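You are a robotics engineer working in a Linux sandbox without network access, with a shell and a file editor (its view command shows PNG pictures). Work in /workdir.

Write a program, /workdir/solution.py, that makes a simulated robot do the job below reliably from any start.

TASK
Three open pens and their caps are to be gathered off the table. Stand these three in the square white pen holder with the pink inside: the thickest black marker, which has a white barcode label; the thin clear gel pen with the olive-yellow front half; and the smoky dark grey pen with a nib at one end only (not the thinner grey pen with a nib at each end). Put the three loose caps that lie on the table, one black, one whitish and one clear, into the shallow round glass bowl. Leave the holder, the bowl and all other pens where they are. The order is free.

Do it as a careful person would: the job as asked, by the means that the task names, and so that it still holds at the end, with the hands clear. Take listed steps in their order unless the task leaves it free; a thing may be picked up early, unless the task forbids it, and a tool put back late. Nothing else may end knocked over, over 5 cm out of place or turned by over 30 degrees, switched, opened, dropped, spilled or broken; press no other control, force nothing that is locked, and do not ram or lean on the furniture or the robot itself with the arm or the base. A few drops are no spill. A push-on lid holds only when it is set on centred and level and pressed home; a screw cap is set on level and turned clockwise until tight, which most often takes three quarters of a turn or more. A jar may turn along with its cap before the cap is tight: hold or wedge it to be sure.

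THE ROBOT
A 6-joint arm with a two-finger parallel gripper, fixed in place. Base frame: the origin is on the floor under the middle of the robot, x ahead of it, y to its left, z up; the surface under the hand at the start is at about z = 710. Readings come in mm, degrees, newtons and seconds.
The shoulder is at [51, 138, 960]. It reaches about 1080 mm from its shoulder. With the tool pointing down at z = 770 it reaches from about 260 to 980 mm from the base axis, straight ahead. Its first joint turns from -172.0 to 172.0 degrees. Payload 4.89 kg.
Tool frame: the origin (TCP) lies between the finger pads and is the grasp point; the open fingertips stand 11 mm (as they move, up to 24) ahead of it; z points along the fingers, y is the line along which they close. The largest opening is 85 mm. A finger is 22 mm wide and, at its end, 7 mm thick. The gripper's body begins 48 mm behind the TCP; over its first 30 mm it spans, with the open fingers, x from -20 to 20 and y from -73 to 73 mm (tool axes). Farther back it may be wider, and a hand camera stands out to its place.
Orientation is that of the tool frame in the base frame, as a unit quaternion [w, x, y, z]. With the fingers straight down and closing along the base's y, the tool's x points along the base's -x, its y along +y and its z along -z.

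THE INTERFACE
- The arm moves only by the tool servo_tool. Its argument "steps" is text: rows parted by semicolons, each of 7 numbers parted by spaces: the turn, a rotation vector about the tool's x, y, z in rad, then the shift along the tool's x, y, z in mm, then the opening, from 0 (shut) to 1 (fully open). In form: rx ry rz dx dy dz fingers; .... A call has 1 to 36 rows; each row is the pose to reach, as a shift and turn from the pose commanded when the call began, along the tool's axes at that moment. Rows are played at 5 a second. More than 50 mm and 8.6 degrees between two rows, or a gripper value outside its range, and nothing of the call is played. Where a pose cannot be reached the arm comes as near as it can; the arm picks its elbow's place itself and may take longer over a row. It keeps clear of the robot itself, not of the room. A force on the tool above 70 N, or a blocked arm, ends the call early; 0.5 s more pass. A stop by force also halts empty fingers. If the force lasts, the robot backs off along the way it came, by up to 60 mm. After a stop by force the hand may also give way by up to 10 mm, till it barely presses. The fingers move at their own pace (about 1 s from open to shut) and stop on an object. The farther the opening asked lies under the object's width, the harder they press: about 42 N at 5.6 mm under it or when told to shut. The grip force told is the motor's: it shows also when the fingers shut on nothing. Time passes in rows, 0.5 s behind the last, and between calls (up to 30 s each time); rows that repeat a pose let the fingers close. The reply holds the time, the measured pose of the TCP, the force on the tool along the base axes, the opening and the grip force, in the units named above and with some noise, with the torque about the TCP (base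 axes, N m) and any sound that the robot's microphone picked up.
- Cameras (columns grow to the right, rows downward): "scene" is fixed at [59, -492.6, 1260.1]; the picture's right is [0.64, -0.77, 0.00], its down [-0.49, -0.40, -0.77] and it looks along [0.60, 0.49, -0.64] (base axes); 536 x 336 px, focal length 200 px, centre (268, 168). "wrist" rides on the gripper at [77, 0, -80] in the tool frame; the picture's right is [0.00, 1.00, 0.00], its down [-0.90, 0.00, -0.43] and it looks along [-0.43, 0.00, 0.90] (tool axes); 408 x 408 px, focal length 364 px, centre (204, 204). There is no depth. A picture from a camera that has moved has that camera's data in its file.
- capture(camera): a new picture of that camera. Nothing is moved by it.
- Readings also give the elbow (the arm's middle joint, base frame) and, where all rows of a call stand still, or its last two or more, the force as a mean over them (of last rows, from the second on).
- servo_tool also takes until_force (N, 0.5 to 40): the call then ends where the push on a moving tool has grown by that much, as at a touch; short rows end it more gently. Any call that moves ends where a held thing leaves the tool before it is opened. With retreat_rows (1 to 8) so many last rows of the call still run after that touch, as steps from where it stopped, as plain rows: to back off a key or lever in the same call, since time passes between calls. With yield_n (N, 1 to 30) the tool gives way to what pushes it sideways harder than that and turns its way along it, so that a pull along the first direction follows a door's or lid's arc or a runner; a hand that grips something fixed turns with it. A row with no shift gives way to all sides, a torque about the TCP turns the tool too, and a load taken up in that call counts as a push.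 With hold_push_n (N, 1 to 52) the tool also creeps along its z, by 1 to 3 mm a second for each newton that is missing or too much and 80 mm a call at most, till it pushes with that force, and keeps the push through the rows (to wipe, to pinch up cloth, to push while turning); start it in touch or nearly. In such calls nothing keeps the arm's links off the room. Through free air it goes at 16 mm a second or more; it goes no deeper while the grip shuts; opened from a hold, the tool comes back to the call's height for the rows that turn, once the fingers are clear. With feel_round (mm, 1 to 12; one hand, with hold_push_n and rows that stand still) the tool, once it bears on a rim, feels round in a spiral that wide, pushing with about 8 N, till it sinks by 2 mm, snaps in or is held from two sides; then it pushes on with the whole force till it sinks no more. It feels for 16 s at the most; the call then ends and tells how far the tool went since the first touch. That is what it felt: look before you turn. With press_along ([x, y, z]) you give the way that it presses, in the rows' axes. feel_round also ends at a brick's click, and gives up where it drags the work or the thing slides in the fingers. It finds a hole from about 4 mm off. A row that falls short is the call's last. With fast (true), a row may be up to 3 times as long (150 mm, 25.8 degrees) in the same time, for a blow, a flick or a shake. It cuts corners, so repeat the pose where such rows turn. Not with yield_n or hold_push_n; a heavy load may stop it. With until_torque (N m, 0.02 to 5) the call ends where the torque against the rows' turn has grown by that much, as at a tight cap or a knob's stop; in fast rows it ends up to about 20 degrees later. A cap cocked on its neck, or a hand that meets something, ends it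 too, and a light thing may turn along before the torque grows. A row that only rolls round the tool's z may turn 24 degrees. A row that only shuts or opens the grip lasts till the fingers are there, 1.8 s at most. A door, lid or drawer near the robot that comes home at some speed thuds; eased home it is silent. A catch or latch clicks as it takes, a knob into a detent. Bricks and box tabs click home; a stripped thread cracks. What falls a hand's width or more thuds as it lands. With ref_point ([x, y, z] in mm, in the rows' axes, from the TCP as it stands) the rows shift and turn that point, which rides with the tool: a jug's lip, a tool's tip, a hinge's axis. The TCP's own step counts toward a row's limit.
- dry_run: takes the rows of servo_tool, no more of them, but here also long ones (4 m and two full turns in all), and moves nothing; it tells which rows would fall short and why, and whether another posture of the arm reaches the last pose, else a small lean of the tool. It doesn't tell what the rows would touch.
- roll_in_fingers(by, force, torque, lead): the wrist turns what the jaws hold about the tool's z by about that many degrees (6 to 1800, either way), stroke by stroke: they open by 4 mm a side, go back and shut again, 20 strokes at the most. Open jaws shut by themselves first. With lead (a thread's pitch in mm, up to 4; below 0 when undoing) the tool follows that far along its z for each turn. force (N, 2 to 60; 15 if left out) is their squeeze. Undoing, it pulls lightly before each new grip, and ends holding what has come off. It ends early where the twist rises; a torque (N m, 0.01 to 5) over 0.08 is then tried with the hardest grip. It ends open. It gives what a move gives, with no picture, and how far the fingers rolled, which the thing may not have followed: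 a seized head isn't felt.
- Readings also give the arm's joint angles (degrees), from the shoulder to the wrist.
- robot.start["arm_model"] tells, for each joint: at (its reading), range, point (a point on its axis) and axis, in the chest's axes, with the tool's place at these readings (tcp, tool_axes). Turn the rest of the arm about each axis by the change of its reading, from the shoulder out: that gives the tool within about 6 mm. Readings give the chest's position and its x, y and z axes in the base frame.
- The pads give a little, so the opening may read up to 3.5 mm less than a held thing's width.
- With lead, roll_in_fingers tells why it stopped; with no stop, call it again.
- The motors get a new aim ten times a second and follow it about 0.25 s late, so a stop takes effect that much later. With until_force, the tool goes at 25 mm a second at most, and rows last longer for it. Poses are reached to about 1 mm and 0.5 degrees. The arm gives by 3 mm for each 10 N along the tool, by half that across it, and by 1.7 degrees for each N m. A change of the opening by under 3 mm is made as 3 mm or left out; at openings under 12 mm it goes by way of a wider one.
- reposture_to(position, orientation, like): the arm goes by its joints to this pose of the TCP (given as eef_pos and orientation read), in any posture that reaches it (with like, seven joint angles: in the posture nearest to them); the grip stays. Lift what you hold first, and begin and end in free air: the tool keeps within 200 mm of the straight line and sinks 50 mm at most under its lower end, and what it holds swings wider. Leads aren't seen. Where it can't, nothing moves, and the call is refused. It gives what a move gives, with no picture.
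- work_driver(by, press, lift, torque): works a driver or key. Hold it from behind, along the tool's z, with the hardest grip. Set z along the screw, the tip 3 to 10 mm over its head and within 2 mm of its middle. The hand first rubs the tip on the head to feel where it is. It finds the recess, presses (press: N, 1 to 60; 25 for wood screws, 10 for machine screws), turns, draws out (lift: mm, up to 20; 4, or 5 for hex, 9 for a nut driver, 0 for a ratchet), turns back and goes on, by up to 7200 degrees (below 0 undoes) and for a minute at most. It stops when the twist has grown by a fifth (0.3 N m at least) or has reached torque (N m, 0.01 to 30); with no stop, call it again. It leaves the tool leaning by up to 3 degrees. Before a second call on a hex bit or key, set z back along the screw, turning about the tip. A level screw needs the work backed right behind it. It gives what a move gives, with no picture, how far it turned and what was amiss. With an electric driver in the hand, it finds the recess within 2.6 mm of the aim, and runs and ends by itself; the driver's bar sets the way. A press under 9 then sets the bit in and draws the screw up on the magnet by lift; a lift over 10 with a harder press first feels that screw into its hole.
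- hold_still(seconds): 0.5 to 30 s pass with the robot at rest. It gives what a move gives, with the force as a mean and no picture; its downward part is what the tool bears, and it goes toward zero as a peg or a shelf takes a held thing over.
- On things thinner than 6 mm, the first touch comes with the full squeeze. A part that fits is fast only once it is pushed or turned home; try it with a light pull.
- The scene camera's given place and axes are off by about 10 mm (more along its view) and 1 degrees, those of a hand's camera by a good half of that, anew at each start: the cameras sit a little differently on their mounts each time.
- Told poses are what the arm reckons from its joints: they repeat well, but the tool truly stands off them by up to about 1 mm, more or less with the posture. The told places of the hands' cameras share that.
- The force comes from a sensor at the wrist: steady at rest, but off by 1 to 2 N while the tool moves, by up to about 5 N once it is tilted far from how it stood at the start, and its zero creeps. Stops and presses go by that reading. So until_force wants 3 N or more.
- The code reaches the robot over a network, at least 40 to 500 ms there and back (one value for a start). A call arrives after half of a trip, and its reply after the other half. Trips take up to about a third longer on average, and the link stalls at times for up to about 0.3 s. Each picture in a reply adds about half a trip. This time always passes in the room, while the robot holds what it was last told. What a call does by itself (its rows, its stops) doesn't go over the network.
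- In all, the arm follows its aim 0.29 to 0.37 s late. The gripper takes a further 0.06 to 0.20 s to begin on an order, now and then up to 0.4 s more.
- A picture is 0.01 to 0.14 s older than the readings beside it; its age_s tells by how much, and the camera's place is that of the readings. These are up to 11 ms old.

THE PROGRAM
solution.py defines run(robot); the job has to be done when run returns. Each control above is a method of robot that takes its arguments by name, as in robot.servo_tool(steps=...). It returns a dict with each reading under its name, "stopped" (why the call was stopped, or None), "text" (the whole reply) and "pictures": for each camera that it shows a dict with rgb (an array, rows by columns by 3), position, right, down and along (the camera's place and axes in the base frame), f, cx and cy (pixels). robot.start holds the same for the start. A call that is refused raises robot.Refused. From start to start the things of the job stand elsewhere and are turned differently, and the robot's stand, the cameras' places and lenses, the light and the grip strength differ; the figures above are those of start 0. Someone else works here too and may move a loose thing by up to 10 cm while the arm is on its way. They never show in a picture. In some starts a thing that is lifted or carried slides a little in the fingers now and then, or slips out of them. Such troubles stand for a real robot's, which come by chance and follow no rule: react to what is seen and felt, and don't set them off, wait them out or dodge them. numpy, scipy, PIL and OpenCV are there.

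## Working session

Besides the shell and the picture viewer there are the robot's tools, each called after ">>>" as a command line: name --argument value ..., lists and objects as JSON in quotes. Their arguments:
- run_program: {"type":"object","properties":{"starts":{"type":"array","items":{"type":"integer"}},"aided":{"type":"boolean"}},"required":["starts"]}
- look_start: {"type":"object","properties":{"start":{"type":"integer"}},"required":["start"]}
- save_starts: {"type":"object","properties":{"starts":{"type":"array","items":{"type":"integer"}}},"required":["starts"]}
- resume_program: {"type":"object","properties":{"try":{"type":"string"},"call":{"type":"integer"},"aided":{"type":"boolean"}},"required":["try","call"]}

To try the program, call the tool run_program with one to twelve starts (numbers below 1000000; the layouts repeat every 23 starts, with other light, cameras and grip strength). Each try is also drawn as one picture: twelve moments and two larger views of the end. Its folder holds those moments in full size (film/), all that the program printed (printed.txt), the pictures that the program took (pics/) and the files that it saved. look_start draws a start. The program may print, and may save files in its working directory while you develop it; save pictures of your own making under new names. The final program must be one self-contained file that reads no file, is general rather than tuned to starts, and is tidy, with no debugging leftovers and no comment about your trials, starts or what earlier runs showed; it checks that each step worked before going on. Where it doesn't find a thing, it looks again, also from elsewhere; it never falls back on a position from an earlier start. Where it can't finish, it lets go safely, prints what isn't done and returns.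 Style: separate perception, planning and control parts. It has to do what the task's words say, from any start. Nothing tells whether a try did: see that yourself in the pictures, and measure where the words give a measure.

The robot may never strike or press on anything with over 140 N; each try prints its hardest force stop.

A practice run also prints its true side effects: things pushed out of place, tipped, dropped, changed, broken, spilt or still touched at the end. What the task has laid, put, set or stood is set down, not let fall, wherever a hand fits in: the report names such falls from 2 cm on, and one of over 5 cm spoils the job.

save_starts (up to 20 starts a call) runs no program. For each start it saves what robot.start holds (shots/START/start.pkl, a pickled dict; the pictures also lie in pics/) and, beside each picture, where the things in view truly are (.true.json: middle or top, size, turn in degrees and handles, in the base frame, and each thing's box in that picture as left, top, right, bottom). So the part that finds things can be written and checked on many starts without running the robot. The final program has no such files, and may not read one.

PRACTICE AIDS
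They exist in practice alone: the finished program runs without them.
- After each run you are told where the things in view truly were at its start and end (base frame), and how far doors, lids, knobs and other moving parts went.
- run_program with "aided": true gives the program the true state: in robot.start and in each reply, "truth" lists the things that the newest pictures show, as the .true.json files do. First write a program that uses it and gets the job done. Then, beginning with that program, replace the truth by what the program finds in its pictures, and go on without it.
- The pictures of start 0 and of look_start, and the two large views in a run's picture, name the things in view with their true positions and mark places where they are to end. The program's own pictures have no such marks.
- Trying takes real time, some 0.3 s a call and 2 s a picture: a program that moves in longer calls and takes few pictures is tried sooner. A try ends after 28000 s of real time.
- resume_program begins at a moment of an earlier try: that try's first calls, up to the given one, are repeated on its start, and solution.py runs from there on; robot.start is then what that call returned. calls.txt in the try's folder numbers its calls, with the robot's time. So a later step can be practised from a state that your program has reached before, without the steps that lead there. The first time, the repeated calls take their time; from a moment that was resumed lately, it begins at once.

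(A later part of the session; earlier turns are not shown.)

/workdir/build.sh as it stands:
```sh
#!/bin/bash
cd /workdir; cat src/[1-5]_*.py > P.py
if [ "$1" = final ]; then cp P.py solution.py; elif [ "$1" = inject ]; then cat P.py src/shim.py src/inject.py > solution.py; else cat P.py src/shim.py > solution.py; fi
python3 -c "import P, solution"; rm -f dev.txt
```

```bash
cd /workdir && cat src/2_perception.py
```

```text
# ======================================================================================
# Perception
# ======================================================================================

def camera_axes(picture):
    axes = np.column_stack([picture[key] for key in ('right', 'down', 'along')])
    return Rotation.from_matrix(axes).as_matrix()


def tool_pose(reading):
    w, x, y, z = reading['orientation']
    return np.array(reading['eef_pos'], float), Rotation.from_quat([x, y, z, w]).as_matrix()


@dataclass(frozen=True)
class Camera:
    """The hand's camera: its told mount in the tool frame, and what it is off by."""
    place: np.ndarray
    axes: np.ndarray
    error: np.ndarray   # a shift and a turn (rad) in its own axes

    @classmethod
    def as_told(cls, reading, picture):
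        tcp, tool = tool_pose(reading)
        return cls(tool.T @ (picture['position'] - tcp), tool.T @ camera_axes(picture), np.zeros(6))


@dataclass(frozen=True)
class Sighting:
    centre: np.ndarray
    angle: float
    score: float


class View:
    """A picture of the hand's camera, with its geometry."""

    def __init__(self, picture, camera, gap=OPEN):
        told = camera_axes(picture)
        self.picture, self.camera, self.gap = picture, camera, gap
        self.rgb, self.focal = picture['rgb'], picture['f']
        self.middle = np.array([picture['cx'], picture['cy']]) - .5
        self.place = picture['position'] + told @ camera.error[:3]
        self.axes = told @ Rotation.from_rotvec(camera.error[3:]).as_matrix()
        self.tool = told @ camera.axes.T
        self.tcp = picture['position'] - self.tool @ camera.place

    def project(self, points):
        local = (points - self.place) @ self.axes
        return self.focal * local[..., :2] / np.maximum(local[..., 2:], 1) + self.middle

    def rays(self, pixels):
        slopes = (pixels - self.middle) / self.focal
        return np.concatenate([slopes, np.ones_like(slopes[..., :1])], -1) @ self.axes.T

    def cast(self, pixels, height):
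        """Where the pixels' rays meet the level plane so high over the table."""
        rays = self.rays(pixels)
        return self.place + rays * (TABLE + height - self.place[2]) / np.minimum(rays[..., 2:], -.05)

    def sample(self, image, points):
        """The image's values at a grid of points; zero outside it."""
        return cv2.remap(image, np.float32(self.project(points)), None, cv2.INTER_LINEAR)

    def pixel_size(self, point):
        return round(np.linalg.norm(point - self.place) / self.focal, 1)

    @cached_property
    def footprint(self):
        """The middle and the half width of the table area in view."""
        middle = self.cast(self.middle - (0, 15), 0)
        return middle, .72 * np.linalg.norm(middle - self.place)

    @cached_property
    def unhidden(self):
        """1 where no finger is in the way."""
        mask = np.ones(self.rgb.shape[:2], np.uint8)
        margin = 2 if self.camera.error.any() else 12
        inner, tip = self.gap / 2, finger_reach(self.gap)
        for side in (-1, 1):
            for half, thick, front, back in ((11, 14, tip, tip - 45), (18, 45, tip - 32, -50)):
                box = [(x * (half + margin), side * y, z) for x in (-1, 1)
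                       for y in (inner - margin, inner + thick + margin) for z in (front + margin, back)]
                corners = self.project(self.tcp + np.array(box) @ self.tool.T)
                cv2.fillConvexPoly(mask, cv2.convexHull(np.int32(corners.round())), 0)
        return mask

    @cached_property
    def contrast(self):
        """Brightness and yellowness of each pixel against the bare table around it."""
        rgb = np.float32(self.rgb)
        small = cv2.resize(rgb, None, fx=.25, fy=.25, interpolation=cv2.INTER_AREA)
        pitch = 4 * np.linalg.norm(self.cast(self.middle, 0) - self.place) / self.focal
        seen = cv2.resize(self.unhidden, small.shape[1::-1], interpolation=cv2.INTER_NEAREST) > 0
        light = small.mean(2)
        usual = np.median(small[seen & (light >= np.percentile(light[seen], 40))], 0) + 1
        ratio = small / usual
        bare = seen & (ratio.mean(2) > .62) & (np.ptp(ratio, axis=2) < .12 * ratio.mean(2))
        weight = np.float32(np.dstack([bare] * 3))
        filling = (blurred(small * weight, 20 / pitch) + 1e-3 * usual) / (blurred(weight, 20 / pitch) + 1e-3)
        table = cv2.medianBlur(np.uint8(np.where(weight > 0, small, filling)), 2 * round(22 / pitch) + 1)
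        table = cv2.resize(blurred(np.float32(table), 1.5), rgb.shape[1::-1])
        red, green, blue = np.moveaxis(rgb / np.maximum(table, 8), 2, 0)
        return np.dstack([(red + green + blue) / 3, (red + green) / 2 - blue])


def blurred(image, sigma):
    return cv2.GaussianBlur(image, (0, 0), sigma)


def level_grid(centre, reach, pitch, height):
    steps = np.arange(-reach, reach, pitch)
    x, y = np.meshgrid(centre[0] + steps, centre[1] + steps, indexing='ij')
    return np.dstack([x, y, np.full_like(x, TABLE + height)])


def with_detail(colour, pitch):
    """Brightness, yellowness, and brightness without its soft shadows."""
    light = np.minimum(colour[..., 0], 1.3)
    return np.dstack([light, colour[..., 1], light - blurred(light, 3 / pitch)])


def climb(scores, start, steps, rounds=14):
    """Pattern search for the best score; `scores` rates many poses at once."""
    moves = np.array(np.meshgrid(*[(0, -1, 1)] * len(start))).reshape(len(start), -1).T
    best, steps = np.array(start, float), np.array(steps, float)
    for _ in range(rounds):
        values = scores(best + moves * steps)
        winner = np.argmax(values)
        best = best + moves[winner] * steps
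        if winner == 0:
            steps /= 2
    return best, float(values[winner])


def distinct(sightings, distance):
    """The sightings, best first, without those that lie near a better one."""
    kept = []
    for sighting in sorted(sightings, key=lambda s: -s.score):
        if all(apart(sighting.centre, other.centre) > distance for other in kept):
            kept.append(sighting)
    return kept


class Chart:
    """A view as a map of a level plane: brightness, yellowness, detail, and whether it is seen."""

    def __init__(self, view, centre, reach, height, pitch, blur, dim_glints=False):
        self.pitch = float(pitch)
        self.points = level_grid(centre, reach, pitch, height)
        self.origin = np.float32(self.points[0, 0])
        self.eye = np.float32(view.place - (0, 0, TABLE + height))
        self.seen = view.sample(view.unhidden, self.points) > 0
        colour = view.sample(view.contrast, self.points)
        colour[~self.seen] = (1, 0)
        if dim_glints:
            size = 2 * round(2.4 / pitch) + 1
            matt = cv2.morphologyEx(colour[..., 0], cv2.MORPH_OPEN, np.ones((size, size)))
            colour[..., 0] = np.minimum(colour[..., 0], matt + .15)
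        self.image = np.dstack([with_detail(blurred(colour, blur / pitch), pitch), self.seen])

    def at(self, x, y):
        rows, columns = (x - self.origin[0]) / self.pitch, (y - self.origin[1]) / self.pitch
        return cv2.remap(self.image, np.float32(columns), np.float32(rows), cv2.INTER_LINEAR,
                         borderValue=(1, 0, 0, 0))


class Template:
    """One look of a stick with a margin of table, as sample points grouped into cells."""
    PITCH = .5

    def __init__(self, stick, look, blur, stride):
        end, side = stick.length / 2, stick.width / 2
        along, across = np.meshgrid(np.arange(-end - 16, end + 16.1, self.PITCH),
                                    np.arange(-side - 12, side + 12.1, self.PITCH), indexing='ij')
        band = np.full(along.shape, -1)
        for index, (back, front, right, left, *_) in enumerate(look):
            band[(along >= back) & (along <= front) & (across > right - .1) & (across < left + .1)] = index
        body = np.float32(band >= 0)
        paint = np.float32([row[4:] for row in look] + [(1, .2, 0)])[band]
        paint[..., 0] -= (1 - body) * (.8 if stick.opaque else .5) * blurred(body, 5 / self.PITCH)
        paint = blurred(paint, blur / self.PITCH)
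        radius = body.sum(1, keepdims=True) * self.PITCH / 2

        chosen = np.zeros(along.shape, bool)
        skips = [int(step / self.PITCH) for step in stride]
        chosen[tuple(slice((n - 1) % skip // 2, None, skip) for n, skip in zip(along.shape, skips))] = True
        chosen &= (np.abs(across) <= side + 4) & (np.abs(along) <= end + 10)
        self.along, self.across = np.float32(along[chosen]), np.float32(across[chosen])
        self.rise = np.float32(np.sqrt(np.maximum(radius ** 2 - across ** 2, 0))[chosen] * stick.opaque)
        self.light, self.yellow, self.detail = with_detail(paint[..., ::2], self.PITCH)[chosen].T
        self._group(band[chosen], paint[chosen, 1], end, stride[0] * stride[1])

    def _group(self, band, slack, end, point_area):
        """Cuts the bands into cells. Flanks count little, as neighbours and shadows lie there."""
        flank, beyond = -1, -2
        keys = np.column_stack([band, np.round(self.along / 18), np.sign(self.across) * (np.abs(self.across) > 3)])
        keys[self.along > end + 4] = (beyond, 1, 0)
        keys[self.along < -end - 4] = (beyond, -1, 0)
        keys, cell, sizes = np.unique(keys, axis=0, return_inverse=True, return_counts=True)
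        self.cells = np.float32((cell.reshape(-1, 1) == np.arange(len(keys))) / sizes)
        slack = slack @ self.cells
        self.tolerance = np.array([slack, .12 * slack + .25 * np.abs(self.yellow @ self.cells)])
        kind = np.select([keys[:, 0] == flank, keys[:, 0] == beyond], [.15, 1.5], 1)
        self.weight = np.float32(kind * np.minimum(sizes * point_area / 60, 1))

    def read(self, chart, poses):
        """The chart's channels at the sample points, for each pose (x, y, angle)."""
        x, y, angle = np.float32(poses).T[:, :, None]
        cos, sin = np.cos(np.radians(angle)), np.sin(np.radians(angle))
        lean = self.rise / chart.eye[2]
        return cv2.split(chart.at(x + cos * self.along - sin * self.across + lean * (x - chart.eye[0]),
                                  y + sin * self.along + cos * self.across + lean * (y - chart.eye[1])))

    def misfits(self, chart, poses):
        """A cheap measure, for weeding out most poses."""
        parts = []
        for some in np.array_split(poses, 1 + len(poses) // 8000):
            light, yellow, _, seen = self.read(chart, some)
            off = np.minimum(np.abs(light - self.light), .3) + 2 * np.abs(yellow - self.yellow)
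            parts.append((seen * off + .18 * (1 - seen)).sum(1))
        return np.concatenate(parts)

    def scores(self, chart, poses):
        """The pattern's correlation, cut down for cells of the wrong colour and for unseen parts."""
        light, yellow, detail, seen = self.read(chart, poses)
        gain = 2.25
        correlation = (detail @ self.detail + gain * yellow @ self.yellow) / np.sqrt(
            (detail ** 2 + gain * yellow ** 2 + 1e-4).sum(1) * (self.detail ** 2 + gain * self.yellow ** 2).sum())
        off = np.stack([seen * (light - self.light) @ self.cells, seen * (yellow - self.yellow) @ self.cells], 1)
        excess = np.maximum(np.abs(off) / self.tolerance - .7, 0)
        penalty = np.minimum((excess ** 2).sum(1), 3) @ self.weight
        return correlation * np.exp(-penalty / np.sqrt(self.weight.sum()) / 2) * seen.mean(1) ** 2


template = lru_cache(None)(Template)


def trial_poses(chart, stick):
    """Poses that put the stick's first band on a spot of about that colour, at all angles."""
    back, front, _, _, light, slack, yellow = stick.looks[0][0]
    scale = np.array([1.5 * slack, .03 + .4 * abs(yellow)])
    off = np.linalg.norm((chart.image[::2, ::2, :2] - (light, yellow)) / scale, axis=2).ravel()
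    table_off = np.linalg.norm((1 - light, yellow) / scale)
    best = np.argsort(off)[:2000]
    spots = chart.points[::2, ::2].reshape(-1, 3)[best[off[best] < min(1.8, .8 * table_off)]]
    angles = np.arange(0, 360, 4 if stick in PENS else 10)
    poses = spots[:, None] - (back + front) / 2 * np.array([heading(angle) for angle in angles])
    poses[..., 2] = angles
    return poses.reshape(-1, 3)


def fitted(view, stick, starts, centre, reach):
    """The sightings that result from refining each start: a pose and a look."""
    height = stick.width / 2
    pixel = view.pixel_size(at_height(centre, height))
    chart = Chart(view, centre, reach, height, max(.6, .8 * pixel), .6, stick.glossy)
    for start, look in starts:
        dense = template(stick, look, np.hypot(.6, pixel), (1.5, .5 if pixel < .8 else 1))
        (x, y, angle), score = climb(lambda poses: dense.scores(chart, poses), start, (1, 1, 240 / stick.length))
        yield Sighting(at_height((x, y), height), angle, score)


def find_sticks(view, stick, area=None):
    """Likely places of a lying stick, best first, in the area (middle, half width) or the whole view."""
    centre, reach = area or view.footprint
    blur = np.hypot(1.5, view.pixel_size(at_height(centre, stick.width / 2)))
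    chart = Chart(view, centre, reach, stick.width / 2, 1.25, 1.5, stick.glossy)
    poses = trial_poses(chart, stick)
    if not len(poses):
        return []
    rated = []
    for look in stick.looks:
        sparse = template(stick, look, blur, (stick.length / 9 + 1.5, stick.width / 2 + 2))
        kept = poses[np.argsort(sparse.misfits(chart, poses))[:2500]]
        values = template(stick, look, blur, (3, 2)).scores(chart, kept)
        for _ in range(5):
            best = kept[np.argmax(values)]
            rated.append((values.max(), best, look))
            values[(np.hypot(*(kept - best).T[:2]) < 8) & (np.abs(wrap(kept[:, 2] - best[2])) < 25)] = -1
    starts = [start for _, *start in sorted(rated, key=lambda r: -r[0])[:5 + len(stick.looks)]]
    return distinct(fitted(view, stick, starts, centre, reach), 12)


def shows_too(view, stick, sighting):
    """Tells whether another view shows something just there that is about as much like the stick."""
    if apart(sighting.centre, view.footprint[0]) > view.footprint[1]:
        return False
    starts = [((*sighting.centre[:2], sighting.angle), look) for look in stick.looks]
    return any(other.score > .6 * sighting.score
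               for other in fitted(view, stick, starts, sighting.centre, stick.length / 2 + 30))


def clutter(view, points):
    """The share of a grid of points at which the view does not show bare table."""
    light, yellow = cv2.split(view.sample(view.contrast, points))
    return np.mean((light < .52) | (np.abs(yellow) > .1))


def pink_mask(view):
    red, green, blue = np.moveaxis(blurred(np.float32(view.rgb), .7), 2, 0)
    return (red > 1.7 * green + 6) & (blue > .8 * green) & (view.unhidden > 0)


def beyond_lining(view, pixels, poses):
    """For each holder pose (x, y, angle): how far each pixel lies outside the lining that is in sight."""
    x, y, angle = np.asarray(poses).T[:, :, None]
    cos, sin = np.cos(np.radians(angle)), np.sin(np.radians(angle))
    outside = -np.inf
    for height in (HOLDER_RIM, HOLDER_LINING):
        points = view.cast(pixels, height)
        dx, dy = points[:, 0] - x, points[:, 1] - y
        a, b = np.abs([cos * dx + sin * dy, cos * dy - sin * dx]) - (HOLDER_HALF - HOLDER_CORNER)
        outside = np.maximum(outside, np.hypot(np.maximum(a, 0), np.maximum(b, 0)) - HOLDER_CORNER)
    return outside


def pixels_near_holder(view, centre):
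    columns, rows = np.meshgrid(*[np.arange(0, n, 2) for n in view.rgb.shape[1::-1]])
    pixels = np.column_stack([columns.ravel(), rows.ravel()])
    return pixels[np.linalg.norm(view.cast(pixels, HOLDER_RIM) - centre, axis=1) < 65]


def find_holders(view):
    """Fits the holder's opening round each large pink patch; pens may hide a part of it."""
    pink = pink_mask(view)
    joined = cv2.morphologyEx(np.uint8(pink), cv2.MORPH_CLOSE, np.ones((9, 9)))
    _, _, stats, middles = cv2.connectedComponentsWithStats(joined)
    found = []
    for area, middle in zip(stats[1:, cv2.CC_STAT_AREA], middles[1:]):
        centre = view.cast(middle, HOLDER_RIM - 8)
        if area * (np.linalg.norm(centre - view.place) / view.focal) ** 2 < 300:
            continue
        pixels = pixels_near_holder(view, at_height(centre, HOLDER_RIM))
        is_pink = pink[pixels[:, 1], pixels[:, 0]]
        if not is_pink.any():
            continue

        def scores(poses):
            lining = np.clip(.5 - beyond_lining(view, pixels, poses) / 1.5, 0, 1)
            return lining @ is_pink / (is_pink.sum() + .3 * lining @ ~is_pink)

        fits = [climb(scores, (*centre[:2], angle), (5, 5, 10), 18) for angle in (0, 30, 60)]
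        pose, score = max(fits, key=lambda fit: fit[1])
        found.append(Sighting(at_height(pose, HOLDER_RIM), pose[2], score))
    return distinct(found, 50)


def hidden_lining(view, holder):
    """The share of the holder's lining that should be in sight but is not; pens in it add to that."""
    pixels = pixels_near_holder(view, holder.centre)
    inside = beyond_lining(view, pixels, [(*holder.centre[:2], holder.angle)])[0] < -2
    return 1 - pink_mask(view)[pixels[inside, 1], pixels[inside, 0]].sum() / max(inside.sum(), 1)


def is_behind(holder, sighting, view):
    """Tells whether the line of sight to a place on the table runs through the holder."""
    shares = np.linspace(0, HOLDER_RIM + 20, 8)[:, None] / (view.place[2] - TABLE)
    line = sighting.centre + shares * (view.place - sighting.centre)
    return min(apart(point, holder.centre) for point in line) < HOLDER_HALF + 8


def find_bowls(view):
    """Seeks the glass rim: a thin dark circle of the bowl's size round a light, colourless patch."""
    chart = Chart(view, *view.footprint, BOWL_RIM, 1.5, 1)
    light, yellow = np.clip(chart.image[..., 0], .6, 1.1), np.abs(chart.image[..., 1])
    curvature = np.array([np.gradient(slope) for slope in np.gradient(blurred(light, 1))])
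    curvature /= np.linalg.norm(curvature, axis=(0, 1)) + .002
    curvature *= cv2.erode(np.uint8(chart.seen), np.ones((7, 7)))
    half = int(BOWL_RADIUS / chart.pitch) + 4
    offsets = np.mgrid[-half:half + 1, -half:half + 1] * chart.pitch
    ring = np.exp(-(np.hypot(*offsets) - BOWL_RADIUS) ** 2)
    ring /= ring.sum() * BOWL_RADIUS ** 2
    votes = sum(cv2.filter2D(curvature[i, j], -1, ring * offsets[i] * offsets[j], borderType=cv2.BORDER_CONSTANT)
                for i in (0, 1) for j in (0, 1))
    votes[(cv2.blur(light, (half, half)) < .7) | (cv2.blur(yellow, (half, half)) > .04)] = 0
    peaks = np.argwhere((votes > .25) & (votes == cv2.dilate(votes, np.ones((15, 15)))))
    return distinct([Sighting(chart.points[i, j], 0, votes[i, j]) for i, j in peaks], 50)


def changed_area(before, after, centre, radius):
    """How many square millimetres of a level disc differ between two views from the same pose."""
    grid = level_grid(centre, radius, 1, centre[2] - TABLE)
    old, new = (blurred(view.sample(np.float32(view.rgb).mean(2), grid), .8) for view in (before, after))
    new *= np.median(old / (new + 1e-3))
    near, margin = np.ones((5, 5)), .08 * np.percentile(old, 80)
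    differs = (new < cv2.erode(old, near) - margin) | (new > cv2.dilate(old, near) + margin)
    return int((differs & (np.linalg.norm(grid - centre, axis=2) < radius)).sum())


def peak_of(surface):
    """The row and column of a surface's peak, to a fraction of a step, or None if it is at the edge."""
    i, j = np.unravel_index(surface.argmax(), surface.shape)
    if not (0 < i < surface.shape[0] - 1 and 0 < j < surface.shape[1] - 1):
        return None
    lines = np.array([surface[i - 1:i + 2, j], surface[i, j - 1:j + 2]])
    return (i, j) + .5 * (lines[:, 2] - lines[:, 0]) / (2 * lines[:, 1] - lines[:, 0] - lines[:, 2] + 1e-9)


def match_marks(views, centre, search):
    """Dark corners near the centre that three or more views show: rows of mark, view, column, row."""
    pitch, half = .5, 12
    grid = level_grid(centre, 110, pitch, 8)
    maps = [blurred(np.float32(view.sample(view.rgb, grid)).mean(2), 1) for view in views]
    usable = [cv2.erode(view.sample(view.unhidden, grid), np.ones((27, 27)), borderValue=0) for view in views]
    wide = half + int(search / pitch)
    rows, marks = [], 0
    for source, mask in zip(maps, usable):
        corners = cv2.goodFeaturesToTrack(source, 40, .05, 12, mask=mask, blockSize=7)
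        for j, i in [] if corners is None else np.int32(corners[:, 0]):
            patch = source[i - half:i + half + 1, j - half:j + half + 1]
            if patch.min() > .6 * np.median(source):
                continue
            top, left = max(0, i - wide), max(0, j - wide)
            track = []
            for index, view in enumerate(views):
                fit = cv2.matchTemplate(maps[index][top:i + wide + 1, left:j + wide + 1], patch, cv2.TM_CCOEFF_NORMED)
                peak = peak_of(fit) if fit.max() > .88 else None
                if peak is not None:
                    spot = peak + (top + half, left + half)
                    if usable[index][tuple(np.int32(spot))]:
                        track.append((marks, index, *view.project(grid[0, 0] + (*(spot * pitch), 0))))
            if len(track) >= 3:
                rows += track
                marks += 1
    return np.array(rows)


def calibrate(views, centre):
    """The camera corrected so that marks seen from several sides agree, or None if they do not."""
    camera = views[0].camera

    def seen_with(error):
        return [View(view.picture, replace(camera, error=error)) for view in views]

    def misses(error):
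        """By how many pixels each ray misses the point where its mark's rays meet."""
        trial = seen_with(error)
        eyes = np.array([view.place for view in trial])[shot]
        rays = np.array([view.rays(tracks[:, 2:]) for view in trial])[shot, np.arange(len(shot))]
        across = np.eye(3) - rays[:, :, None] * rays[:, None] / (rays ** 2).sum(1)[:, None, None]
        normal, target = np.zeros((mark[-1] + 1, 3, 3)), np.zeros((mark[-1] + 1, 3, 1))
        np.add.at(normal, mark, across)
        np.add.at(target, mark, across @ eyes[..., None])
        sight = np.linalg.solve(normal, target)[mark] - eyes[..., None]
        return (across @ sight)[..., 0] / np.linalg.norm(sight, axis=1) * views[0].focal

    likely = np.repeat([8, .008], 3)
    error = camera.error
    for search, noise in ((30, 1), (5, .5)):
        tracks = match_marks(seen_with(error), centre, search)
        if len(tracks) < 30:
            return None
        mark, shot = np.int32(tracks[:, :2]).T
        error = least_squares(lambda e: np.r_[misses(e).ravel(), e / likely], error,
                              x_scale=likely, loss='cauchy', f_scale=noise).x
    return replace(camera, error=error) if np.median(np.linalg.norm(misses(error), axis=1)) < .8 else None
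```

```bash
cd /workdir && ./build.sh final && wc -l solution.py && grep -nE "truth|open\(|pickle|debug|TODO" solution.py; cp -r src src_v7
```

```text
1391 solution.py
```

>>> run_program --starts '[500,501,502,503,504,505,506,507,508,509,510,511]' --aided false

```text
start 500: the program ran to its end; ended at 529 s after 253 calls; force stops 0; side effects: none; picture: runs/037_start500/film.png
truly, at the start (base frame, mm): thick black marker middle [682.0, -97.0, 718.0], turned -97.0 degrees; pen holder middle [867.0, -39.0, 761.0], turned -170.0 degrees; frosted glass bowl middle [344.0, -557.0, 730.0], turned -139.0 degrees; grey rollerball pen middle [684.0, -35.0, 715.0], turned -92.0 degrees; olive gel pen middle [683.0, -71.0, 714.0], turned -94.0 degrees; sponge middle [620.0, 240.0, 726.0]
truly, at the end (base frame, mm): thick black marker middle [881.0, -21.0, 774.0], turned 101.0 degrees; pen holder middle [867.0, -39.0, 761.0], turned -170.0 degrees; thick marker cap middle [334.0, -582.0, 725.0], turned -35.0 degrees; frosted glass bowl middle [344.0, -557.0, 730.0], turned -139.0 degrees; grey rollerball pen middle [889.0, -55.0, 772.0], turned 97.0 degrees; rollerball cap middle [330.0, -548.0, 723.0], turned 145.0 degrees; olive gel pen cap middle [365.0, -540.0, 722.0], turned 144.0 degrees; black gel pen middle [648.0, -308.0, 714.0], turned -90.0 degrees; blue gel pen middle [640.0, -286.0, 719.0], turned -89.0 degrees; black twin marker middle [672.0, -319.0, 714.0], turned -90.0 degrees; white gel pen middle [636.0, -244.0, 714.0], turned -90.0 degrees; grey twin marker middle [674.0, -274.0, 721.0], turned -88.0 degrees; black charcoal pencil middle [658.0, -259.0, 714.0], turned -88.0 degrees; red twin marker middle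 [672.0, -268.0, 715.0], turned -88.0 degrees; frosted gel pen middle [650.0, -220.0, 714.0], turned -97.0 degrees
truly, parts that move: broad pen nib turns from 0 (shut) to 2 (open) degrees: 0 at the start, 0 to 0 on the way, 0 at the end; album cover turns from 0 (shut) to 178 (open) degrees: -0 at the start, -0 to -0 on the way, -0 at the end; third album page turns from 0 (shut) to 152 (open) degrees: -0 at the start, -0 to -0 on the way, -0 at the end; pen button slides from 0 (shut) to 5 (open) mm: -0 at the start, -0 to -0 on the way, -0 at the end; left table drawer slides from 0 (shut) to 280 (open) mm: -0 at the start, -0 to -0 on the way, -0 at the end
smoky grey pen: it slipped out of the fingers
All three pens stand in the holder and all three caps lie in the bowl.

start 501: the program ran to its end; ended at 504 s after 224 calls; force stops 0; side effects: none; picture: runs/037_start501/film.png
truly, at the start (base frame, mm): thick black marker middle [682.0, -47.0, 718.0], turned -97.0 degrees; pen holder middle [877.0, -11.0, 761.0], turned 30.0 degrees; thick marker cap middle [692.0, -337.0, 717.0], turned -125.0 degrees; frosted glass bowl middle [360.0, -542.0, 730.0], turned 107.0 degrees; grey rollerball pen middle [684.0, 15.0, 715.0], turned -92.0 degrees; rollerball cap middle [654.0, -342.0, 715.0], turned 12.0 degrees; olive gel pen middle [683.0, -21.0, 714.0], turned -94.0 degrees; olive gel pen cap middle [800.0, -386.0, 714.0], turned 81.0 degrees; short black twin marker cap middle [608.0, -268.0, 714.0], turned 90.0 degrees; short grey twin marker cap middle [610.0, -226.0, 721.0], turned 92.0 degrees; short fine liner cap middle [606.0, -249.0, 714.0], turned 90.0 degrees; blue gel pen middle [640.0, -236.0, 719.0], turned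 -89.0 degrees; short red twin marker cap middle [608.0, -220.0, 714.0], turned 92.0 degrees; black gel pen middle [648.0, -258.0, 714.0], turned -90.0 degrees; red gel pen middle [643.0, -230.0, 714.0], turned -88.0 degrees; black twin marker middle [672.0, -268.0, 714.0], turned -90.0 degrees
truly, at the end (base frame, mm): thick black marker middle [883.0, 11.0, 774.0], turned 134.0 degrees; pen holder middle [877.0, -11.0, 761.0], turned 30.0 degrees; thick marker cap middle [351.0, -569.0, 725.0], turned -30.0 degrees; frosted glass bowl middle [360.0, -542.0, 730.0], turned 107.0 degrees; grey rollerball pen middle [904.0, -19.0, 772.0], turned 117.0 degrees; rollerball cap middle [342.0, -532.0, 725.0], turned -120.0 degrees; olive gel pen cap middle [382.0, -522.0, 722.0], turned 150.0 degrees; black gel pen middle [648.0, -258.0, 714.0], turned -90.0 degrees; blue gel pen middle [640.0, -236.0, 719.0], turned -89.0 degrees; black twin marker middle [672.0, -268.0, 714.0], turned -90.0 degrees; black fine liner middle [671.0, -249.0, 714.0], turned -90.0 degrees; dark sketching pencil middle [669.0, -241.0, 714.0], turned -90.0 degrees; grey twin marker middle [674.0, -224.0, 721.0], turned -88.0 degrees; white gel pen middle [636.0, -194.0, 714.0], turned -90.0 degrees; black charcoal pencil middle [658.0, -209.0, 714.0], turned -88.0 degrees; long black twin marker cap middle [712.0, -269.0, 714.0], turned -90.0 degrees
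truly, parts that move: broad pen nib turns from 0 (shut) to 2 (open) degrees: 0 at the start, 0 to 0 on the way, 0 at the end; album cover turns from 0 (shut) to 178 (open) degrees: -0 at the start, -0 to -0 on the way, -0 at the end; pen button slides from 0 (shut) to 5 (open) mm: -0 at the start, -0 to -0 on the way, -0 at the end; third album page turns from 0 (shut) to 152 (open) degrees: -0 at the start, -0 to -0 on the way, -0 at the end
All three pens stand in the holder and all three caps lie in the bowl.

start 502: the program ran to its end; ended at 469 s after 219 calls; force stops 0; side effects: none; picture: runs/037_start502/film.png
truly, at the start (base frame, mm): thick black marker middle [632.0, -97.0, 718.0], turned -97.0 degrees; pen holder middle [901.0, -45.0, 761.0], turned -41.0 degrees; thick marker cap middle [642.0, -387.0, 717.0], turned -125.0 degrees; frosted glass bowl middle [331.0, -590.0, 730.0], turned -110.0 degrees; grey rollerball pen middle [634.0, -35.0, 715.0], turned -92.0 degrees; rollerball cap middle [604.0, -392.0, 715.0], turned 12.0 degrees; olive gel pen middle [633.0, -71.0, 714.0], turned -94.0 degrees
truly, at the end (base frame, mm): thick black marker middle [925.0, -44.0, 775.0], turned 49.0 degrees; pen holder middle [901.0, -45.0, 761.0], turned -41.0 degrees; thick marker cap middle [321.0, -618.0, 725.0], turned -30.0 degrees; frosted glass bowl middle [331.0, -590.0, 730.0], turned -110.0 degrees; grey rollerball pen middle [903.0, -72.0, 772.0], turned 44.0 degrees; rollerball cap middle [314.0, -582.0, 723.0], turned 151.0 degrees; olive gel pen cap middle [351.0, -569.0, 722.0], turned 151.0 degrees; grey twin marker middle [624.0, -274.0, 721.0], turned -88.0 degrees; white gel pen middle [586.0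, -244.0, 714.0], turned -90.0 degrees; black charcoal pencil middle [608.0, -259.0, 714.0], turned -88.0 degrees; frosted gel pen middle [600.0, -219.0, 714.0], turned -97.0 degrees
truly, parts that move: broad pen nib turns from 0 (shut) to 2 (open) degrees: 0 at the start, 0 to 0 on the way, 0 at the end; album cover turns from 0 (shut) to 178 (open) degrees: -0 at the start, -0 to -0 on the way, -0 at the end; pen button slides from 0 (shut) to 5 (open) mm: -0 at the start, -0 to -0 on the way, -0 at the end
All three pens stand in the holder and all three caps lie in the bowl.

start 503: the program ran to its end; ended at 530 s after 225 calls; force stops 0; side effects: none; picture: runs/037_start503/film.png
truly, at the start (base frame, mm): thick black marker middle [582.0, -97.0, 718.0], turned -97.0 degrees; pen holder middle [833.0, -105.0, 761.0], turned -167.0 degrees; frosted glass bowl middle [370.0, -442.0, 730.0], turned -145.0 degrees; grey rollerball pen middle [584.0, -35.0, 715.0], turned -92.0 degrees; olive gel pen middle [583.0, -71.0, 714.0], turned -94.0 degrees; black brush pen middle [623.0, -116.0, 715.0], turned -98.0 degrees; black double marker middle [617.0, -128.0, 715.0], turned -99.0 degrees; peach gel pen middle [596.0, -135.0, 715.0], turned -99.0 degrees; long double marker cap middle [552.0, -117.0, 716.0], turned 81.0 degrees; grey twin-tip pen middle [587.0, -145.0, 714.0], turned -100.0 degrees; black sign pen middle [607.0, -161.0, 715.0], turned -99.0 degrees
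truly, at the end (base frame, mm): thick black marker middle [846.0, -86.0, 774.0], turned 108.0 degrees; pen holder middle [833.0, -105.0, 761.0], turned -167.0 degrees; thick marker cap middle [362.0, -468.0, 725.0], turned -29.0 degrees; frosted glass bowl middle [370.0, -442.0, 730.0], turned -145.0 degrees; grey rollerball pen middle [857.0, -121.0, 772.0], turned 94.0 degrees; rollerball cap middle [355.0, -433.0, 723.0], turned 152.0 degrees; olive gel pen cap middle [391.0, -421.0, 722.0], turned 152.0 degrees; short black twin marker cap middle [508.0, -319.0, 714.0], turned 90.0 degrees; short fine liner cap middle [506.0, -299.0, 714.0], turned 90.0 degrees; short grey twin marker cap middle [510.0, -277.0, 721.0], turned 92.0 degrees; blue gel pen middle [540.0, -286.0, 719.0], turned -89.0 degrees; short red twin marker cap middle [508.0, -270.0, 714.0], turned 92.0 degrees; black gel pen middle [548.0, -308.0, 714.0], turned -90.0 degrees; red gel pen middle [542.0, -280.0, 714.0], turned -88.0 degrees; black twin marker middle [572.0, -319.0, 714.0], turned -90.0 degrees; black fine liner middle [571.0, -299.0, 714.0], turned -90.0 degrees
truly, parts that move: broad pen nib turns from 0 (shut) to 2 (open) degrees: 0 at the start, 0 to 0 on the way, 0 at the end; album cover turns from 0 (shut) to 178 (open) degrees: -0 at the start, -0 to -0 on the way, -0 at the end; pen button slides from 0 (shut) to 5 (open) mm: -0 at the start, -0 to -0 on the way, -0 at the end; third album page turns from 0 (shut) to 152 (open) degrees: -0 at the start, -0 to -0 on the way, -0 at the end
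All three pens stand in the holder and all three caps lie in the bowl.

start 504: the program ran to its end; ended at 606 s after 227 calls; force stops 0; side effects: none; picture: runs/037_start504/film.png
truly, at the start (base frame, mm): thick black marker middle [632.0, -47.0, 718.0], turned -97.0 degrees; pen holder middle [913.0, 0.0, 761.0], turned 40.0 degrees; thick marker cap middle [642.0, -338.0, 717.0], turned -125.0 degrees; frosted glass bowl middle [451.0, -363.0, 730.0], turned -13.0 degrees; grey rollerball pen middle [634.0, 15.0, 715.0], turned -92.0 degrees; rollerball cap middle [604.0, -342.0, 715.0], turned 12.0 degrees; olive gel pen middle [633.0, -21.0, 714.0], turned -94.0 degrees; olive gel pen cap middle [750.0, -386.0, 714.0], turned 81.0 degrees; long double marker cap middle [602.0, -67.0, 716.0], turned 81.0 degrees; broad pen nib middle [576.0, -84.0, 714.0], turned to 0.0 degrees (shut 0.0, open 2.0); grey twin-tip pen middle [637.0, -95.0, 714.0], turned -100.0 degrees; peach gel pen middle [646.0, -85.0, 715.0], turned -99.0 degrees; black double marker middle [667.0, -78.0, 715.0], turned -99.0 degrees; black brush pen middle [673.0, -66.0, 715.0], turned -98.0 degrees; black sign pen middle [657.0, -112.0, 715.0], turned -99.0 degrees; frosted gel pen middle [600.0, -170.0, 714.0], turned -97.0 degrees
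truly, at the end (base frame, mm): thick black marker middle [915.0, 25.0, 775.0], turned 126.0 degrees; pen holder middle [913.0, 0.0, 761.0], turned 40.0 degrees; thick marker cap middle [450.0, -391.0, 725.0], turned -24.0 degrees; frosted glass bowl middle [452.0, -362.0, 730.0], turned -13.0 degrees; rollerball cap middle [434.0, -353.0, 723.0], turned 155.0 degrees; olive gel pen cap middle [470.0, -340.0, 722.0], turned 155.0 degrees; short black twin marker cap middle [558.0, -269.0, 714.0], turned 90.0 degrees; short grey twin marker cap middle [560.0, -227.0, 721.0], turned 92.0 degrees; short fine liner cap middle [556.0, -249.0, 714.0], turned 90.0 degrees; blue gel pen middle [590.0, -236.0, 719.0], turned -89.0 degrees; short red twin marker cap middle [558.0, -220.0, 714.0], turned 92.0 degrees; black gel pen middle [598.0, -258.0, 714.0], turned -90.0 degrees; red gel pen middle [592.0, -230.0, 714.0], turned -88.0 degrees; black twin marker middle [622.0, -269.0, 714.0], turned -90.0 degrees; white gel pen middle [586.0, -194.0, 714.0], turned -90.0 degrees; grey twin marker middle [624.0, -224.0, 721.0], turned -88.0 degrees
truly, parts that move: broad pen nib turns from 0 (shut) to 2 (open) degrees: 0 at the start, 0 to 0 on the way, 0 at the end; album cover turns from 0 (shut) to 178 (open) degrees: -0 at the start, -0 to -0 on the way, -0 at the end; third album page turns from 0 (shut) to 152 (open) degrees: -0 at the start, -0 to -0 on the way, -0 at the end
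All three pens stand in the holder and all three caps lie in the bowl.

start 505: the program ran to its end; ended at 502 s after 224 calls; force stops 0; side effects: none; picture: runs/037_start505/film.png
truly, at the start (base frame, mm): thick black marker middle [632.0, -147.0, 718.0], turned -97.0 degrees; pen holder middle [805.0, -184.0, 761.0], turned 60.0 degrees; thick marker cap middle [642.0, -438.0, 717.0], turned -125.0 degrees; frosted glass bowl middle [330.0, -561.0, 730.0], turned 118.0 degrees; grey rollerball pen middle [634.0, -85.0, 715.0], turned -92.0 degrees; rollerball cap middle [604.0, -442.0, 715.0], turned 12.0 degrees; olive gel pen middle [633.0, -121.0, 714.0], turned -94.0 degrees; olive gel pen cap middle [750.0, -486.0, 714.0], turned 81.0 degrees; short black twin marker cap middle [558.0, -369.0, 714.0], turned 90.0 degrees; short fine liner cap middle [556.0, -349.0, 714.0], turned 90.0 degrees; short grey twin marker cap middle [560.0, -327.0, 721.0], turned 92.0 degrees; blue gel pen middle [590.0, -336.0, 719.0], turned -89.0 degrees; black gel pen middle [598.0, -358.0, 714.0], turned -90.0 degrees; short red twin marker cap middle [558.0, -320.0, 714.0], turned 92.0 degrees; red gel pen middle [592.0, -330.0, 714.0], turned -88.0 degrees; black twin marker middle [622.0, -369.0, 714.0], turned -90.0 degrees
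truly, at the end (base frame, mm): thick black marker middle [829.0, -179.0, 775.0], turned 63.0 degrees; pen holder middle [805.0, -184.0, 761.0], turned 60.0 degrees; thick marker cap middle [320.0, -586.0, 725.0], turned -34.0 degrees; frosted glass bowl middle [330.0, -561.0, 730.0], turned 118.0 degrees; grey rollerball pen middle [814.0, -213.0, 772.0], turned 37.0 degrees; rollerball cap middle [316.0, -550.0, 723.0], turned 146.0 degrees; olive gel pen cap middle [353.0, -541.0, 722.0], turned 146.0 degrees; grey twin marker middle [624.0, -324.0, 721.0], turned -88.0 degrees; black charcoal pencil middle [608.0, -309.0, 714.0], turned -88.0 degrees
truly, parts that move: broad pen nib turns from 0 (shut) to 2 (open) degrees: 0 at the start, 0 to 0 on the way, 0 at the end; album cover turns from 0 (shut) to 178 (open) degrees: -0 at the start, -0 to -0 on the way, -0 at the end; third album page turns from 0 (shut) to 152 (open) degrees: -0 at the start, -0 to -0 on the way, -0 at the end
All three pens stand in the holder and all three caps lie in the bowl.

start 506: the program ran to its end; ended at 559 s after 257 calls; force stops 0; side effects: none; picture: runs/037_start506/film.png
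truly, at the start (base frame, mm): thick black marker middle [582.0, -97.0, 718.0], turned -97.0 degrees; pen holder middle [857.0, -121.0, 761.0], turned 6.0 degrees; thick marker cap middle [592.0, -387.0, 717.0], turned -125.0 degrees; frosted glass bowl middle [262.0, -325.0, 730.0], turned 160.0 degrees; grey rollerball pen middle [584.0, -35.0, 715.0], turned -92.0 degrees; rollerball cap middle [554.0, -392.0, 715.0], turned 12.0 degrees; olive gel pen middle [583.0, -71.0, 714.0], turned -94.0 degrees; olive gel pen cap middle [700.0, -436.0, 714.0], turned 81.0 degrees; short black twin marker cap middle [508.0, -318.0, 714.0], turned 90.0 degrees; short fine liner cap middle [506.0, -299.0, 714.0], turned 90.0 degrees; short grey twin marker cap middle [510.0, -276.0, 721.0], turned 92.0 degrees; short red twin marker cap middle [508.0, -270.0, 714.0], turned 92.0 degrees; blue gel pen middle [540.0, -286.0, 719.0], turned -89.0 degrees; black gel pen middle [548.0, -308.0, 714.0], turned -90.0 degrees; red gel pen middle [543.0, -280.0, 714.0], turned -88.0 degrees
truly, at the end (base frame, mm): thick black marker middle [872.0, -101.0, 775.0], turned 100.0 degrees; pen holder middle [857.0, -121.0, 761.0], turned 6.0 degrees; thick marker cap middle [249.0, -348.0, 725.0], turned -49.0 degrees; frosted glass bowl middle [262.0, -325.0, 730.0], turned 160.0 degrees; rollerball cap middle [249.0, -307.0, 725.0], turned -138.0 degrees; olive gel pen cap middle [287.0, -312.0, 722.0], turned 130.0 degrees; short grey twin marker cap middle [510.0, -276.0, 721.0], turned 92.0 degrees; short red twin marker cap middle [508.0, -270.0, 714.0], turned 92.0 degrees; blue gel pen middle [540.0, -286.0, 719.0], turned -89.0 degrees; white gel pen middle [536.0, -244.0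, 714.0], turned -90.0 degrees; red gel pen middle [543.0, -280.0, 714.0], turned -88.0 degrees; black gel pen middle [548.0, -308.0, 714.0], turned -90.0 degrees; frosted gel pen middle [550.0, -219.0, 714.0], turned -97.0 degrees; black charcoal pencil middle [558.0, -259.0, 714.0], turned -88.0 degrees; grey twin marker middle [574.0, -274.0, 721.0], turned -88.0 degrees; dark sketching pencil middle [569.0, -291.0, 714.0], turned -90.0 degrees
truly, parts that move: broad pen nib turns from 0 (shut) to 2 (open) degrees: 0 at the start, 0 to 0 on the way, 0 at the end; album cover turns from 0 (shut) to 178 (open) degrees: -0 at the start, -0 to -0 on the way, -0 at the end; pen button slides from 0 (shut) to 5 (open) mm: -0 at the start, -0 to -0 on the way, -0 at the end
olive gel pen: the fingers did not get it
All three pens stand in the holder and all three caps lie in the bowl.

start 507: the program ran to its end; ended at 530 s after 223 calls; force stops 0; side effects: none; picture: runs/037_start507/film.png
truly, at the start (base frame, mm): thick black marker middle [632.0, -97.0, 718.0], turned -97.0 degrees; pen holder middle [915.0, -58.0, 761.0], turned -120.0 degrees; thick marker cap middle [642.0, -387.0, 717.0], turned -125.0 degrees; frosted glass bowl middle [305.0, -476.0, 730.0], turned -175.0 degrees; grey rollerball pen middle [634.0, -35.0, 715.0], turned -92.0 degrees; rollerball cap middle [604.0, -392.0, 715.0], turned 12.0 degrees; olive gel pen middle [633.0, -71.0, 714.0], turned -94.0 degrees; sponge middle [570.0, 240.0, 726.0]; long double marker cap middle [602.0, -117.0, 716.0], turned 81.0 degrees; broad pen nib middle [576.0, -134.0, 714.0], turned to 0.0 degrees (shut 0.0, open 2.0); peach gel pen middle [646.0, -135.0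, 715.0], turned -99.0 degrees; black brush pen middle [673.0, -116.0, 715.0], turned -98.0 degrees; grey twin-tip pen middle [637.0, -144.0, 714.0], turned -100.0 degrees; black double marker middle [667.0, -128.0, 715.0], turned -99.0 degrees
truly, at the end (base frame, mm): thick black marker middle [939.0, -51.0, 775.0], turned 56.0 degrees; pen holder middle [915.0, -58.0, 761.0], turned -120.0 degrees; thick marker cap middle [298.0, -502.0, 725.0], turned -38.0 degrees; frosted glass bowl middle [305.0, -476.0, 730.0], turned -175.0 degrees; rollerball cap middle [297.0, -456.0, 723.0], turned 142.0 degrees; olive gel pen cap middle [326.0, -459.0, 722.0], turned 141.0 degrees; black charcoal pencil middle [608.0, -259.0, 714.0], turned -88.0 degrees; left table drawer middle [392.0, -120.0, 612.0], slid to -0.0 (shut 0.0, open 280.0)
truly, parts that move: broad pen nib turns from 0 (shut) to 2 (open) degrees: 0 at the start, 0 to 0 on the way, 0 at the end; album cover turns from 0 (shut) to 178 (open) degrees: -0 at the start, -0 to -0 on the way, -0 at the end; pen button slides from 0 (shut) to 5 (open) mm: -0 at the start, -0 to -0 on the way, -0 at the end; left table drawer slides from 0 (shut) to 280 (open) mm: -0 at the start, -0 to -0 on the way, -0 at the end
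All three pens stand in the holder and all three caps lie in the bowl.

start 508: the program ran to its end; ended at 496 s after 219 calls; force stops 0; side effects: none; picture: runs/037_start508/film.png
truly, at the start (base frame, mm): thick black marker middle [582.0, -47.0, 718.0], turned -97.0 degrees; pen holder middle [856.0, 8.0, 761.0], turned 156.0 degrees; thick marker cap middle [592.0, -338.0, 717.0], turned -125.0 degrees; frosted glass bowl middle [393.0, -595.0, 730.0], turned -9.0 degrees; grey rollerball pen middle [584.0, 15.0, 715.0], turned -92.0 degrees; olive gel pen middle [583.0, -21.0, 714.0], turned -94.0 degrees; broad pen nib middle [526.0, -84.0, 714.0], turned to 0.0 degrees (shut 0.0, open 2.0); long double marker cap middle [552.0, -67.0, 716.0], turned 81.0 degrees; grey twin-tip pen middle [587.0, -95.0, 714.0], turned -100.0 degrees; peach gel pen middle [596.0, -85.0, 715.0], turned -99.0 degrees; frosted gel pen middle [550.0, -170.0, 714.0], turned -97.0 degrees; black sign pen middle [607.0, -111.0, 715.0], turned -99.0 degrees; white gel pen middle [536.0, -194.0, 714.0], turned -90.0 degrees; black double marker middle [617.0, -78.0, 715.0], turned -99.0 degrees; black brush pen middle [623.0, -66.0, 715.0], turned -98.0 degrees; short grey twin marker cap middle [510.0, -227.0, 721.0], turned 92.0 degrees
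truly, at the end (base frame, mm): thick black marker middle [879.0, 16.0, 775.0], turned 63.0 degrees; pen holder middle [856.0, 8.0, 761.0], turned 156.0 degrees; thick marker cap middle [391.0, -625.0, 725.0], turned -18.0 degrees; frosted glass bowl middle [393.0, -595.0, 730.0], turned -9.0 degrees; grey rollerball pen middle [866.0, -18.0, 772.0], turned 62.0 degrees; rollerball cap middle [374.0, -591.0, 725.0], turned -107.0 degrees; olive gel pen middle [835.0, -5.0, 780.0], turned 66.0 degrees; olive gel pen cap middle [409.0, -571.0, 722.0], turned 162.0 degrees; black gel pen middle [548.0, -258.0, 714.0], turned -90.0 degrees; black twin marker middle [572.0, -269.0, 714.0], turned -90.0 degrees; blue gel pen middle [540.0, -236.0, 719.0], turned -89.0 degrees; grey twin marker middle [574.0, -224.0, 721.0], turned -88.0 degrees; red twin marker middle [572.0, -218.0, 715.0], turned -88.0 degrees; black charcoal pencil middle [558.0, -209.0, 714.0], turned -88.0 degrees; scribble pad middle [525.0, -835.0, 715.0], turned -94.0 degrees; white gel pen middle [536.0, -194.0, 714.0], turned -90.0 degrees
truly, parts that move: broad pen nib turns from 0 (shut) to 2 (open) degrees: 0 at the start, 0 to 0 on the way, 0 at the end; album cover turns from 0 (shut) to 178 (open) degrees: -0 at the start, -0 to -0 on the way, -0 at the end; pen button slides from 0 (shut) to 5 (open) mm: -0 at the start, -0 to -0 on the way, -0 at the end
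All three pens stand in the holder and all three caps lie in the bowl.

start 509: the program ran to its end; ended at 505 s after 225 calls; force stops 0; side effects: none; picture: runs/037_start509/film.png
truly, at the start (base frame, mm): thick black marker middle [632.0, -97.0, 718.0], turned -97.0 degrees; pen holder middle [938.0, -65.0, 761.0], turned -161.0 degrees; thick marker cap middle [642.0, -388.0, 717.0], turned -125.0 degrees; frosted glass bowl middle [462.0, -636.0, 730.0], turned 23.0 degrees; grey rollerball pen middle [634.0, -35.0, 715.0], turned -92.0 degrees; rollerball cap middle [604.0, -392.0, 715.0], turned 12.0 degrees; olive gel pen middle [633.0, -71.0, 714.0], turned -94.0 degrees; olive gel pen cap middle [750.0, -436.0, 714.0], turned 81.0 degrees; long double marker cap middle [602.0, -117.0, 716.0], turned 81.0 degrees; broad pen nib middle [576.0, -134.0, 714.0], turned to 0.0 degrees (shut 0.0, open 2.0); grey twin-tip pen middle [637.0, -145.0, 714.0], turned -100.0 degrees; peach gel pen middle [646.0, -135.0, 715.0], turned -99.0 degrees; black sign pen middle [657.0, -162.0, 715.0], turned -99.0 degrees; black double marker middle [667.0, -128.0, 715.0], turned -99.0 degrees; frosted gel pen middle [600.0, -220.0, 714.0], turned -97.0 degrees; black brush pen middle [673.0, -116.0, 715.0], turned -98.0 degrees
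truly, at the end (base frame, mm): thick marker cap middle [465.0, -662.0, 725.0], turned -17.0 degrees; frosted glass bowl middle [462.0, -636.0, 730.0], turned 23.0 degrees; rollerball cap middle [445.0, -629.0, 723.0], turned 163.0 degrees; olive gel pen cap middle [474.0, -615.0, 722.0], turned 161.0 degrees; dark sketching pencil middle [619.0, -291.0, 714.0], turned -90.0 degrees; scribble pad middle [575.0, -885.0, 715.0], turned -94.0 degrees; phone stand middle [752.0, -824.0, 747.0], turned -114.0 degrees
truly, parts that move: broad pen nib turns from 0 (shut) to 2 (open) degrees: 0 at the start, 0 to 0 on the way, 0 at the end; album cover turns from 0 (shut) to 178 (open) degrees: -0 at the start, -0 to -0 on the way, -0 at the end; pen button slides from 0 (shut) to 5 (open) mm: -0 at the start, -0 to -0 on the way, -0 at the end; third album page turns from 0 (shut) to 152 (open) degrees: -0 at the start, -0 to -0 on the way, -0 at the end
All three pens stand in the holder and all three caps lie in the bowl.

start 510: the program ran to its end; ended at 545 s after 232 calls; force stops 0; side effects: none; picture: runs/037_start510/film.png
truly, at the start (base frame, mm): thick black marker middle [632.0, -97.0, 718.0], turned -97.0 degrees; pen holder middle [961.0, -84.0, 761.0], turned -168.0 degrees; thick marker cap middle [642.0, -387.0, 717.0], turned -125.0 degrees; frosted glass bowl middle [354.0, -586.0, 730.0], turned -49.0 degrees; grey rollerball pen middle [634.0, -35.0, 715.0], turned -92.0 degrees; rollerball cap middle [604.0, -392.0, 715.0], turned 12.0 degrees; olive gel pen middle [633.0, -71.0, 714.0], turned -94.0 degrees; olive gel pen cap middle [750.0, -436.0, 714.0], turned 81.0 degrees
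truly, at the end (base frame, mm): thick black marker middle [979.0, -63.0, 775.0], turned 102.0 degrees; pen holder middle [961.0, -84.0, 761.0], turned -168.0 degrees; thick marker cap middle [346.0, -614.0, 725.0], turned -28.0 degrees; frosted glass bowl middle [354.0, -586.0, 730.0], turned -49.0 degrees; grey rollerball pen middle [985.0, -98.0, 772.0], turned 102.0 degrees; rollerball cap middle [339.0, -578.0, 723.0], turned 153.0 degrees; olive gel pen cap middle [374.0, -565.0, 722.0], turned 152.0 degrees; black gel pen middle [598.0, -308.0, 714.0], turned -90.0 degrees; blue gel pen middle [590.0, -286.0, 719.0], turned -89.0 degrees; black twin marker middle [622.0, -318.0, 714.0], turned -90.0 degrees; black fine liner middle [621.0, -299.0, 714.0], turned -90.0 degrees; grey twin marker middle [624.0, -274.0, 721.0], turned -88.0 degrees; white gel pen middle [586.0, -244.0, 714.0], turned -90.0 degrees; black charcoal pencil middle [608.0, -259.0, 714.0], turned -88.0 degrees; red twin marker middle [623.0, -268.0, 715.0], turned -88.0 degrees; frosted gel pen middle [600.0, -219.0, 714.0], turned -97.0 degrees
truly, parts that move: broad pen nib turns from 0 (shut) to 2 (open) degrees: 0 at the start, 0 to 0 on the way, 0 at the end; album cover turns from 0 (shut) to 178 (open) degrees: -0 at the start, -0 to -0 on the way, -0 at the end
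All three pens stand in the holder and all three caps lie in the bowl.

start 511: the program ran to its end; ended at 486 s after 226 calls; force stops 0; side effects: none; picture: runs/037_start511/film.png
truly, at the start (base frame, mm): thick black marker middle [632.0, -97.0, 718.0], turned -97.0 degrees; pen holder middle [898.0, -36.0, 761.0], turned -171.0 degrees; thick marker cap middle [642.0, -387.0, 717.0], turned -125.0 degrees; frosted glass bowl middle [412.0, -412.0, 730.0], turned 92.0 degrees; grey rollerball pen middle [634.0, -35.0, 715.0], turned -92.0 degrees; rollerball cap middle [604.0, -392.0, 715.0], turned 12.0 degrees; olive gel pen cap middle [750.0, -436.0, 714.0], turned 81.0 degrees; short black twin marker cap middle [558.0, -318.0, 714.0], turned 90.0 degrees; short fine liner cap middle [556.0, -299.0, 714.0], turned 90.0 degrees; short grey twin marker cap middle [560.0, -276.0, 721.0], turned 92.0 degrees; short red twin marker cap middle [558.0, -270.0, 714.0], turned 92.0 degrees; blue gel pen middle [590.0, -286.0, 719.0], turned -89.0 degrees; black gel pen middle [598.0, -308.0, 714.0], turned -90.0 degrees; red gel pen middle [593.0, -280.0, 714.0], turned -88.0 degrees; white gel pen middle [586.0, -244.0, 714.0], turned -90.0 degrees; black twin marker middle [622.0, -318.0, 714.0], turned -90.0 degrees
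truly, at the end (base frame, mm): pen holder middle [898.0, -36.0, 761.0], turned -171.0 degrees; thick marker cap middle [404.0, -438.0, 725.0], turned -31.0 degrees; frosted glass bowl middle [412.0, -412.0, 730.0], turned 92.0 degrees; rollerball cap middle [397.0, -403.0, 723.0], turned 150.0 degrees; olive gel pen cap middle [432.0, -390.0, 722.0], turned 152.0 degrees; short black twin marker cap middle [558.0, -318.0, 714.0], turned 90.0 degrees; short grey twin marker cap middle [560.0, -276.0, 721.0], turned 92.0 degrees; short fine liner cap middle [556.0, -299.0, 714.0], turned 90.0 degrees; short red twin marker cap middle [558.0, -270.0, 714.0], turned 92.0 degrees; blue gel pen middle [590.0, -286.0, 719.0], turned -89.0 degrees; black gel pen middle [598.0, -308.0, 714.0], turned -90.0 degrees; red gel pen middle [593.0, -280.0, 714.0], turned -88.0 degrees; white gel pen middle [586.0, -244.0, 714.0], turned -90.0 degrees; black twin marker middle [622.0, -318.0, 714.0], turned -90.0 degrees; black fine liner middle [621.0, -299.0, 714.0], turned -90.0 degrees; grey twin marker middle [624.0, -274.0, 721.0], turned -88.0 degrees
truly, parts that move: broad pen nib turns from 0 (shut) to 2 (open) degrees: 0 at the start, 0 to 0 on the way, 0 at the end; album cover turns from 0 (shut) to 178 (open) degrees: -0 at the start, -0 to -0 on the way, -0 at the end; pen button slides from 0 (shut) to 5 (open) mm: -0 at the start, -0 to -0 on the way, -0 at the end
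All three pens stand in the holder and all three caps lie in the bowl.
```

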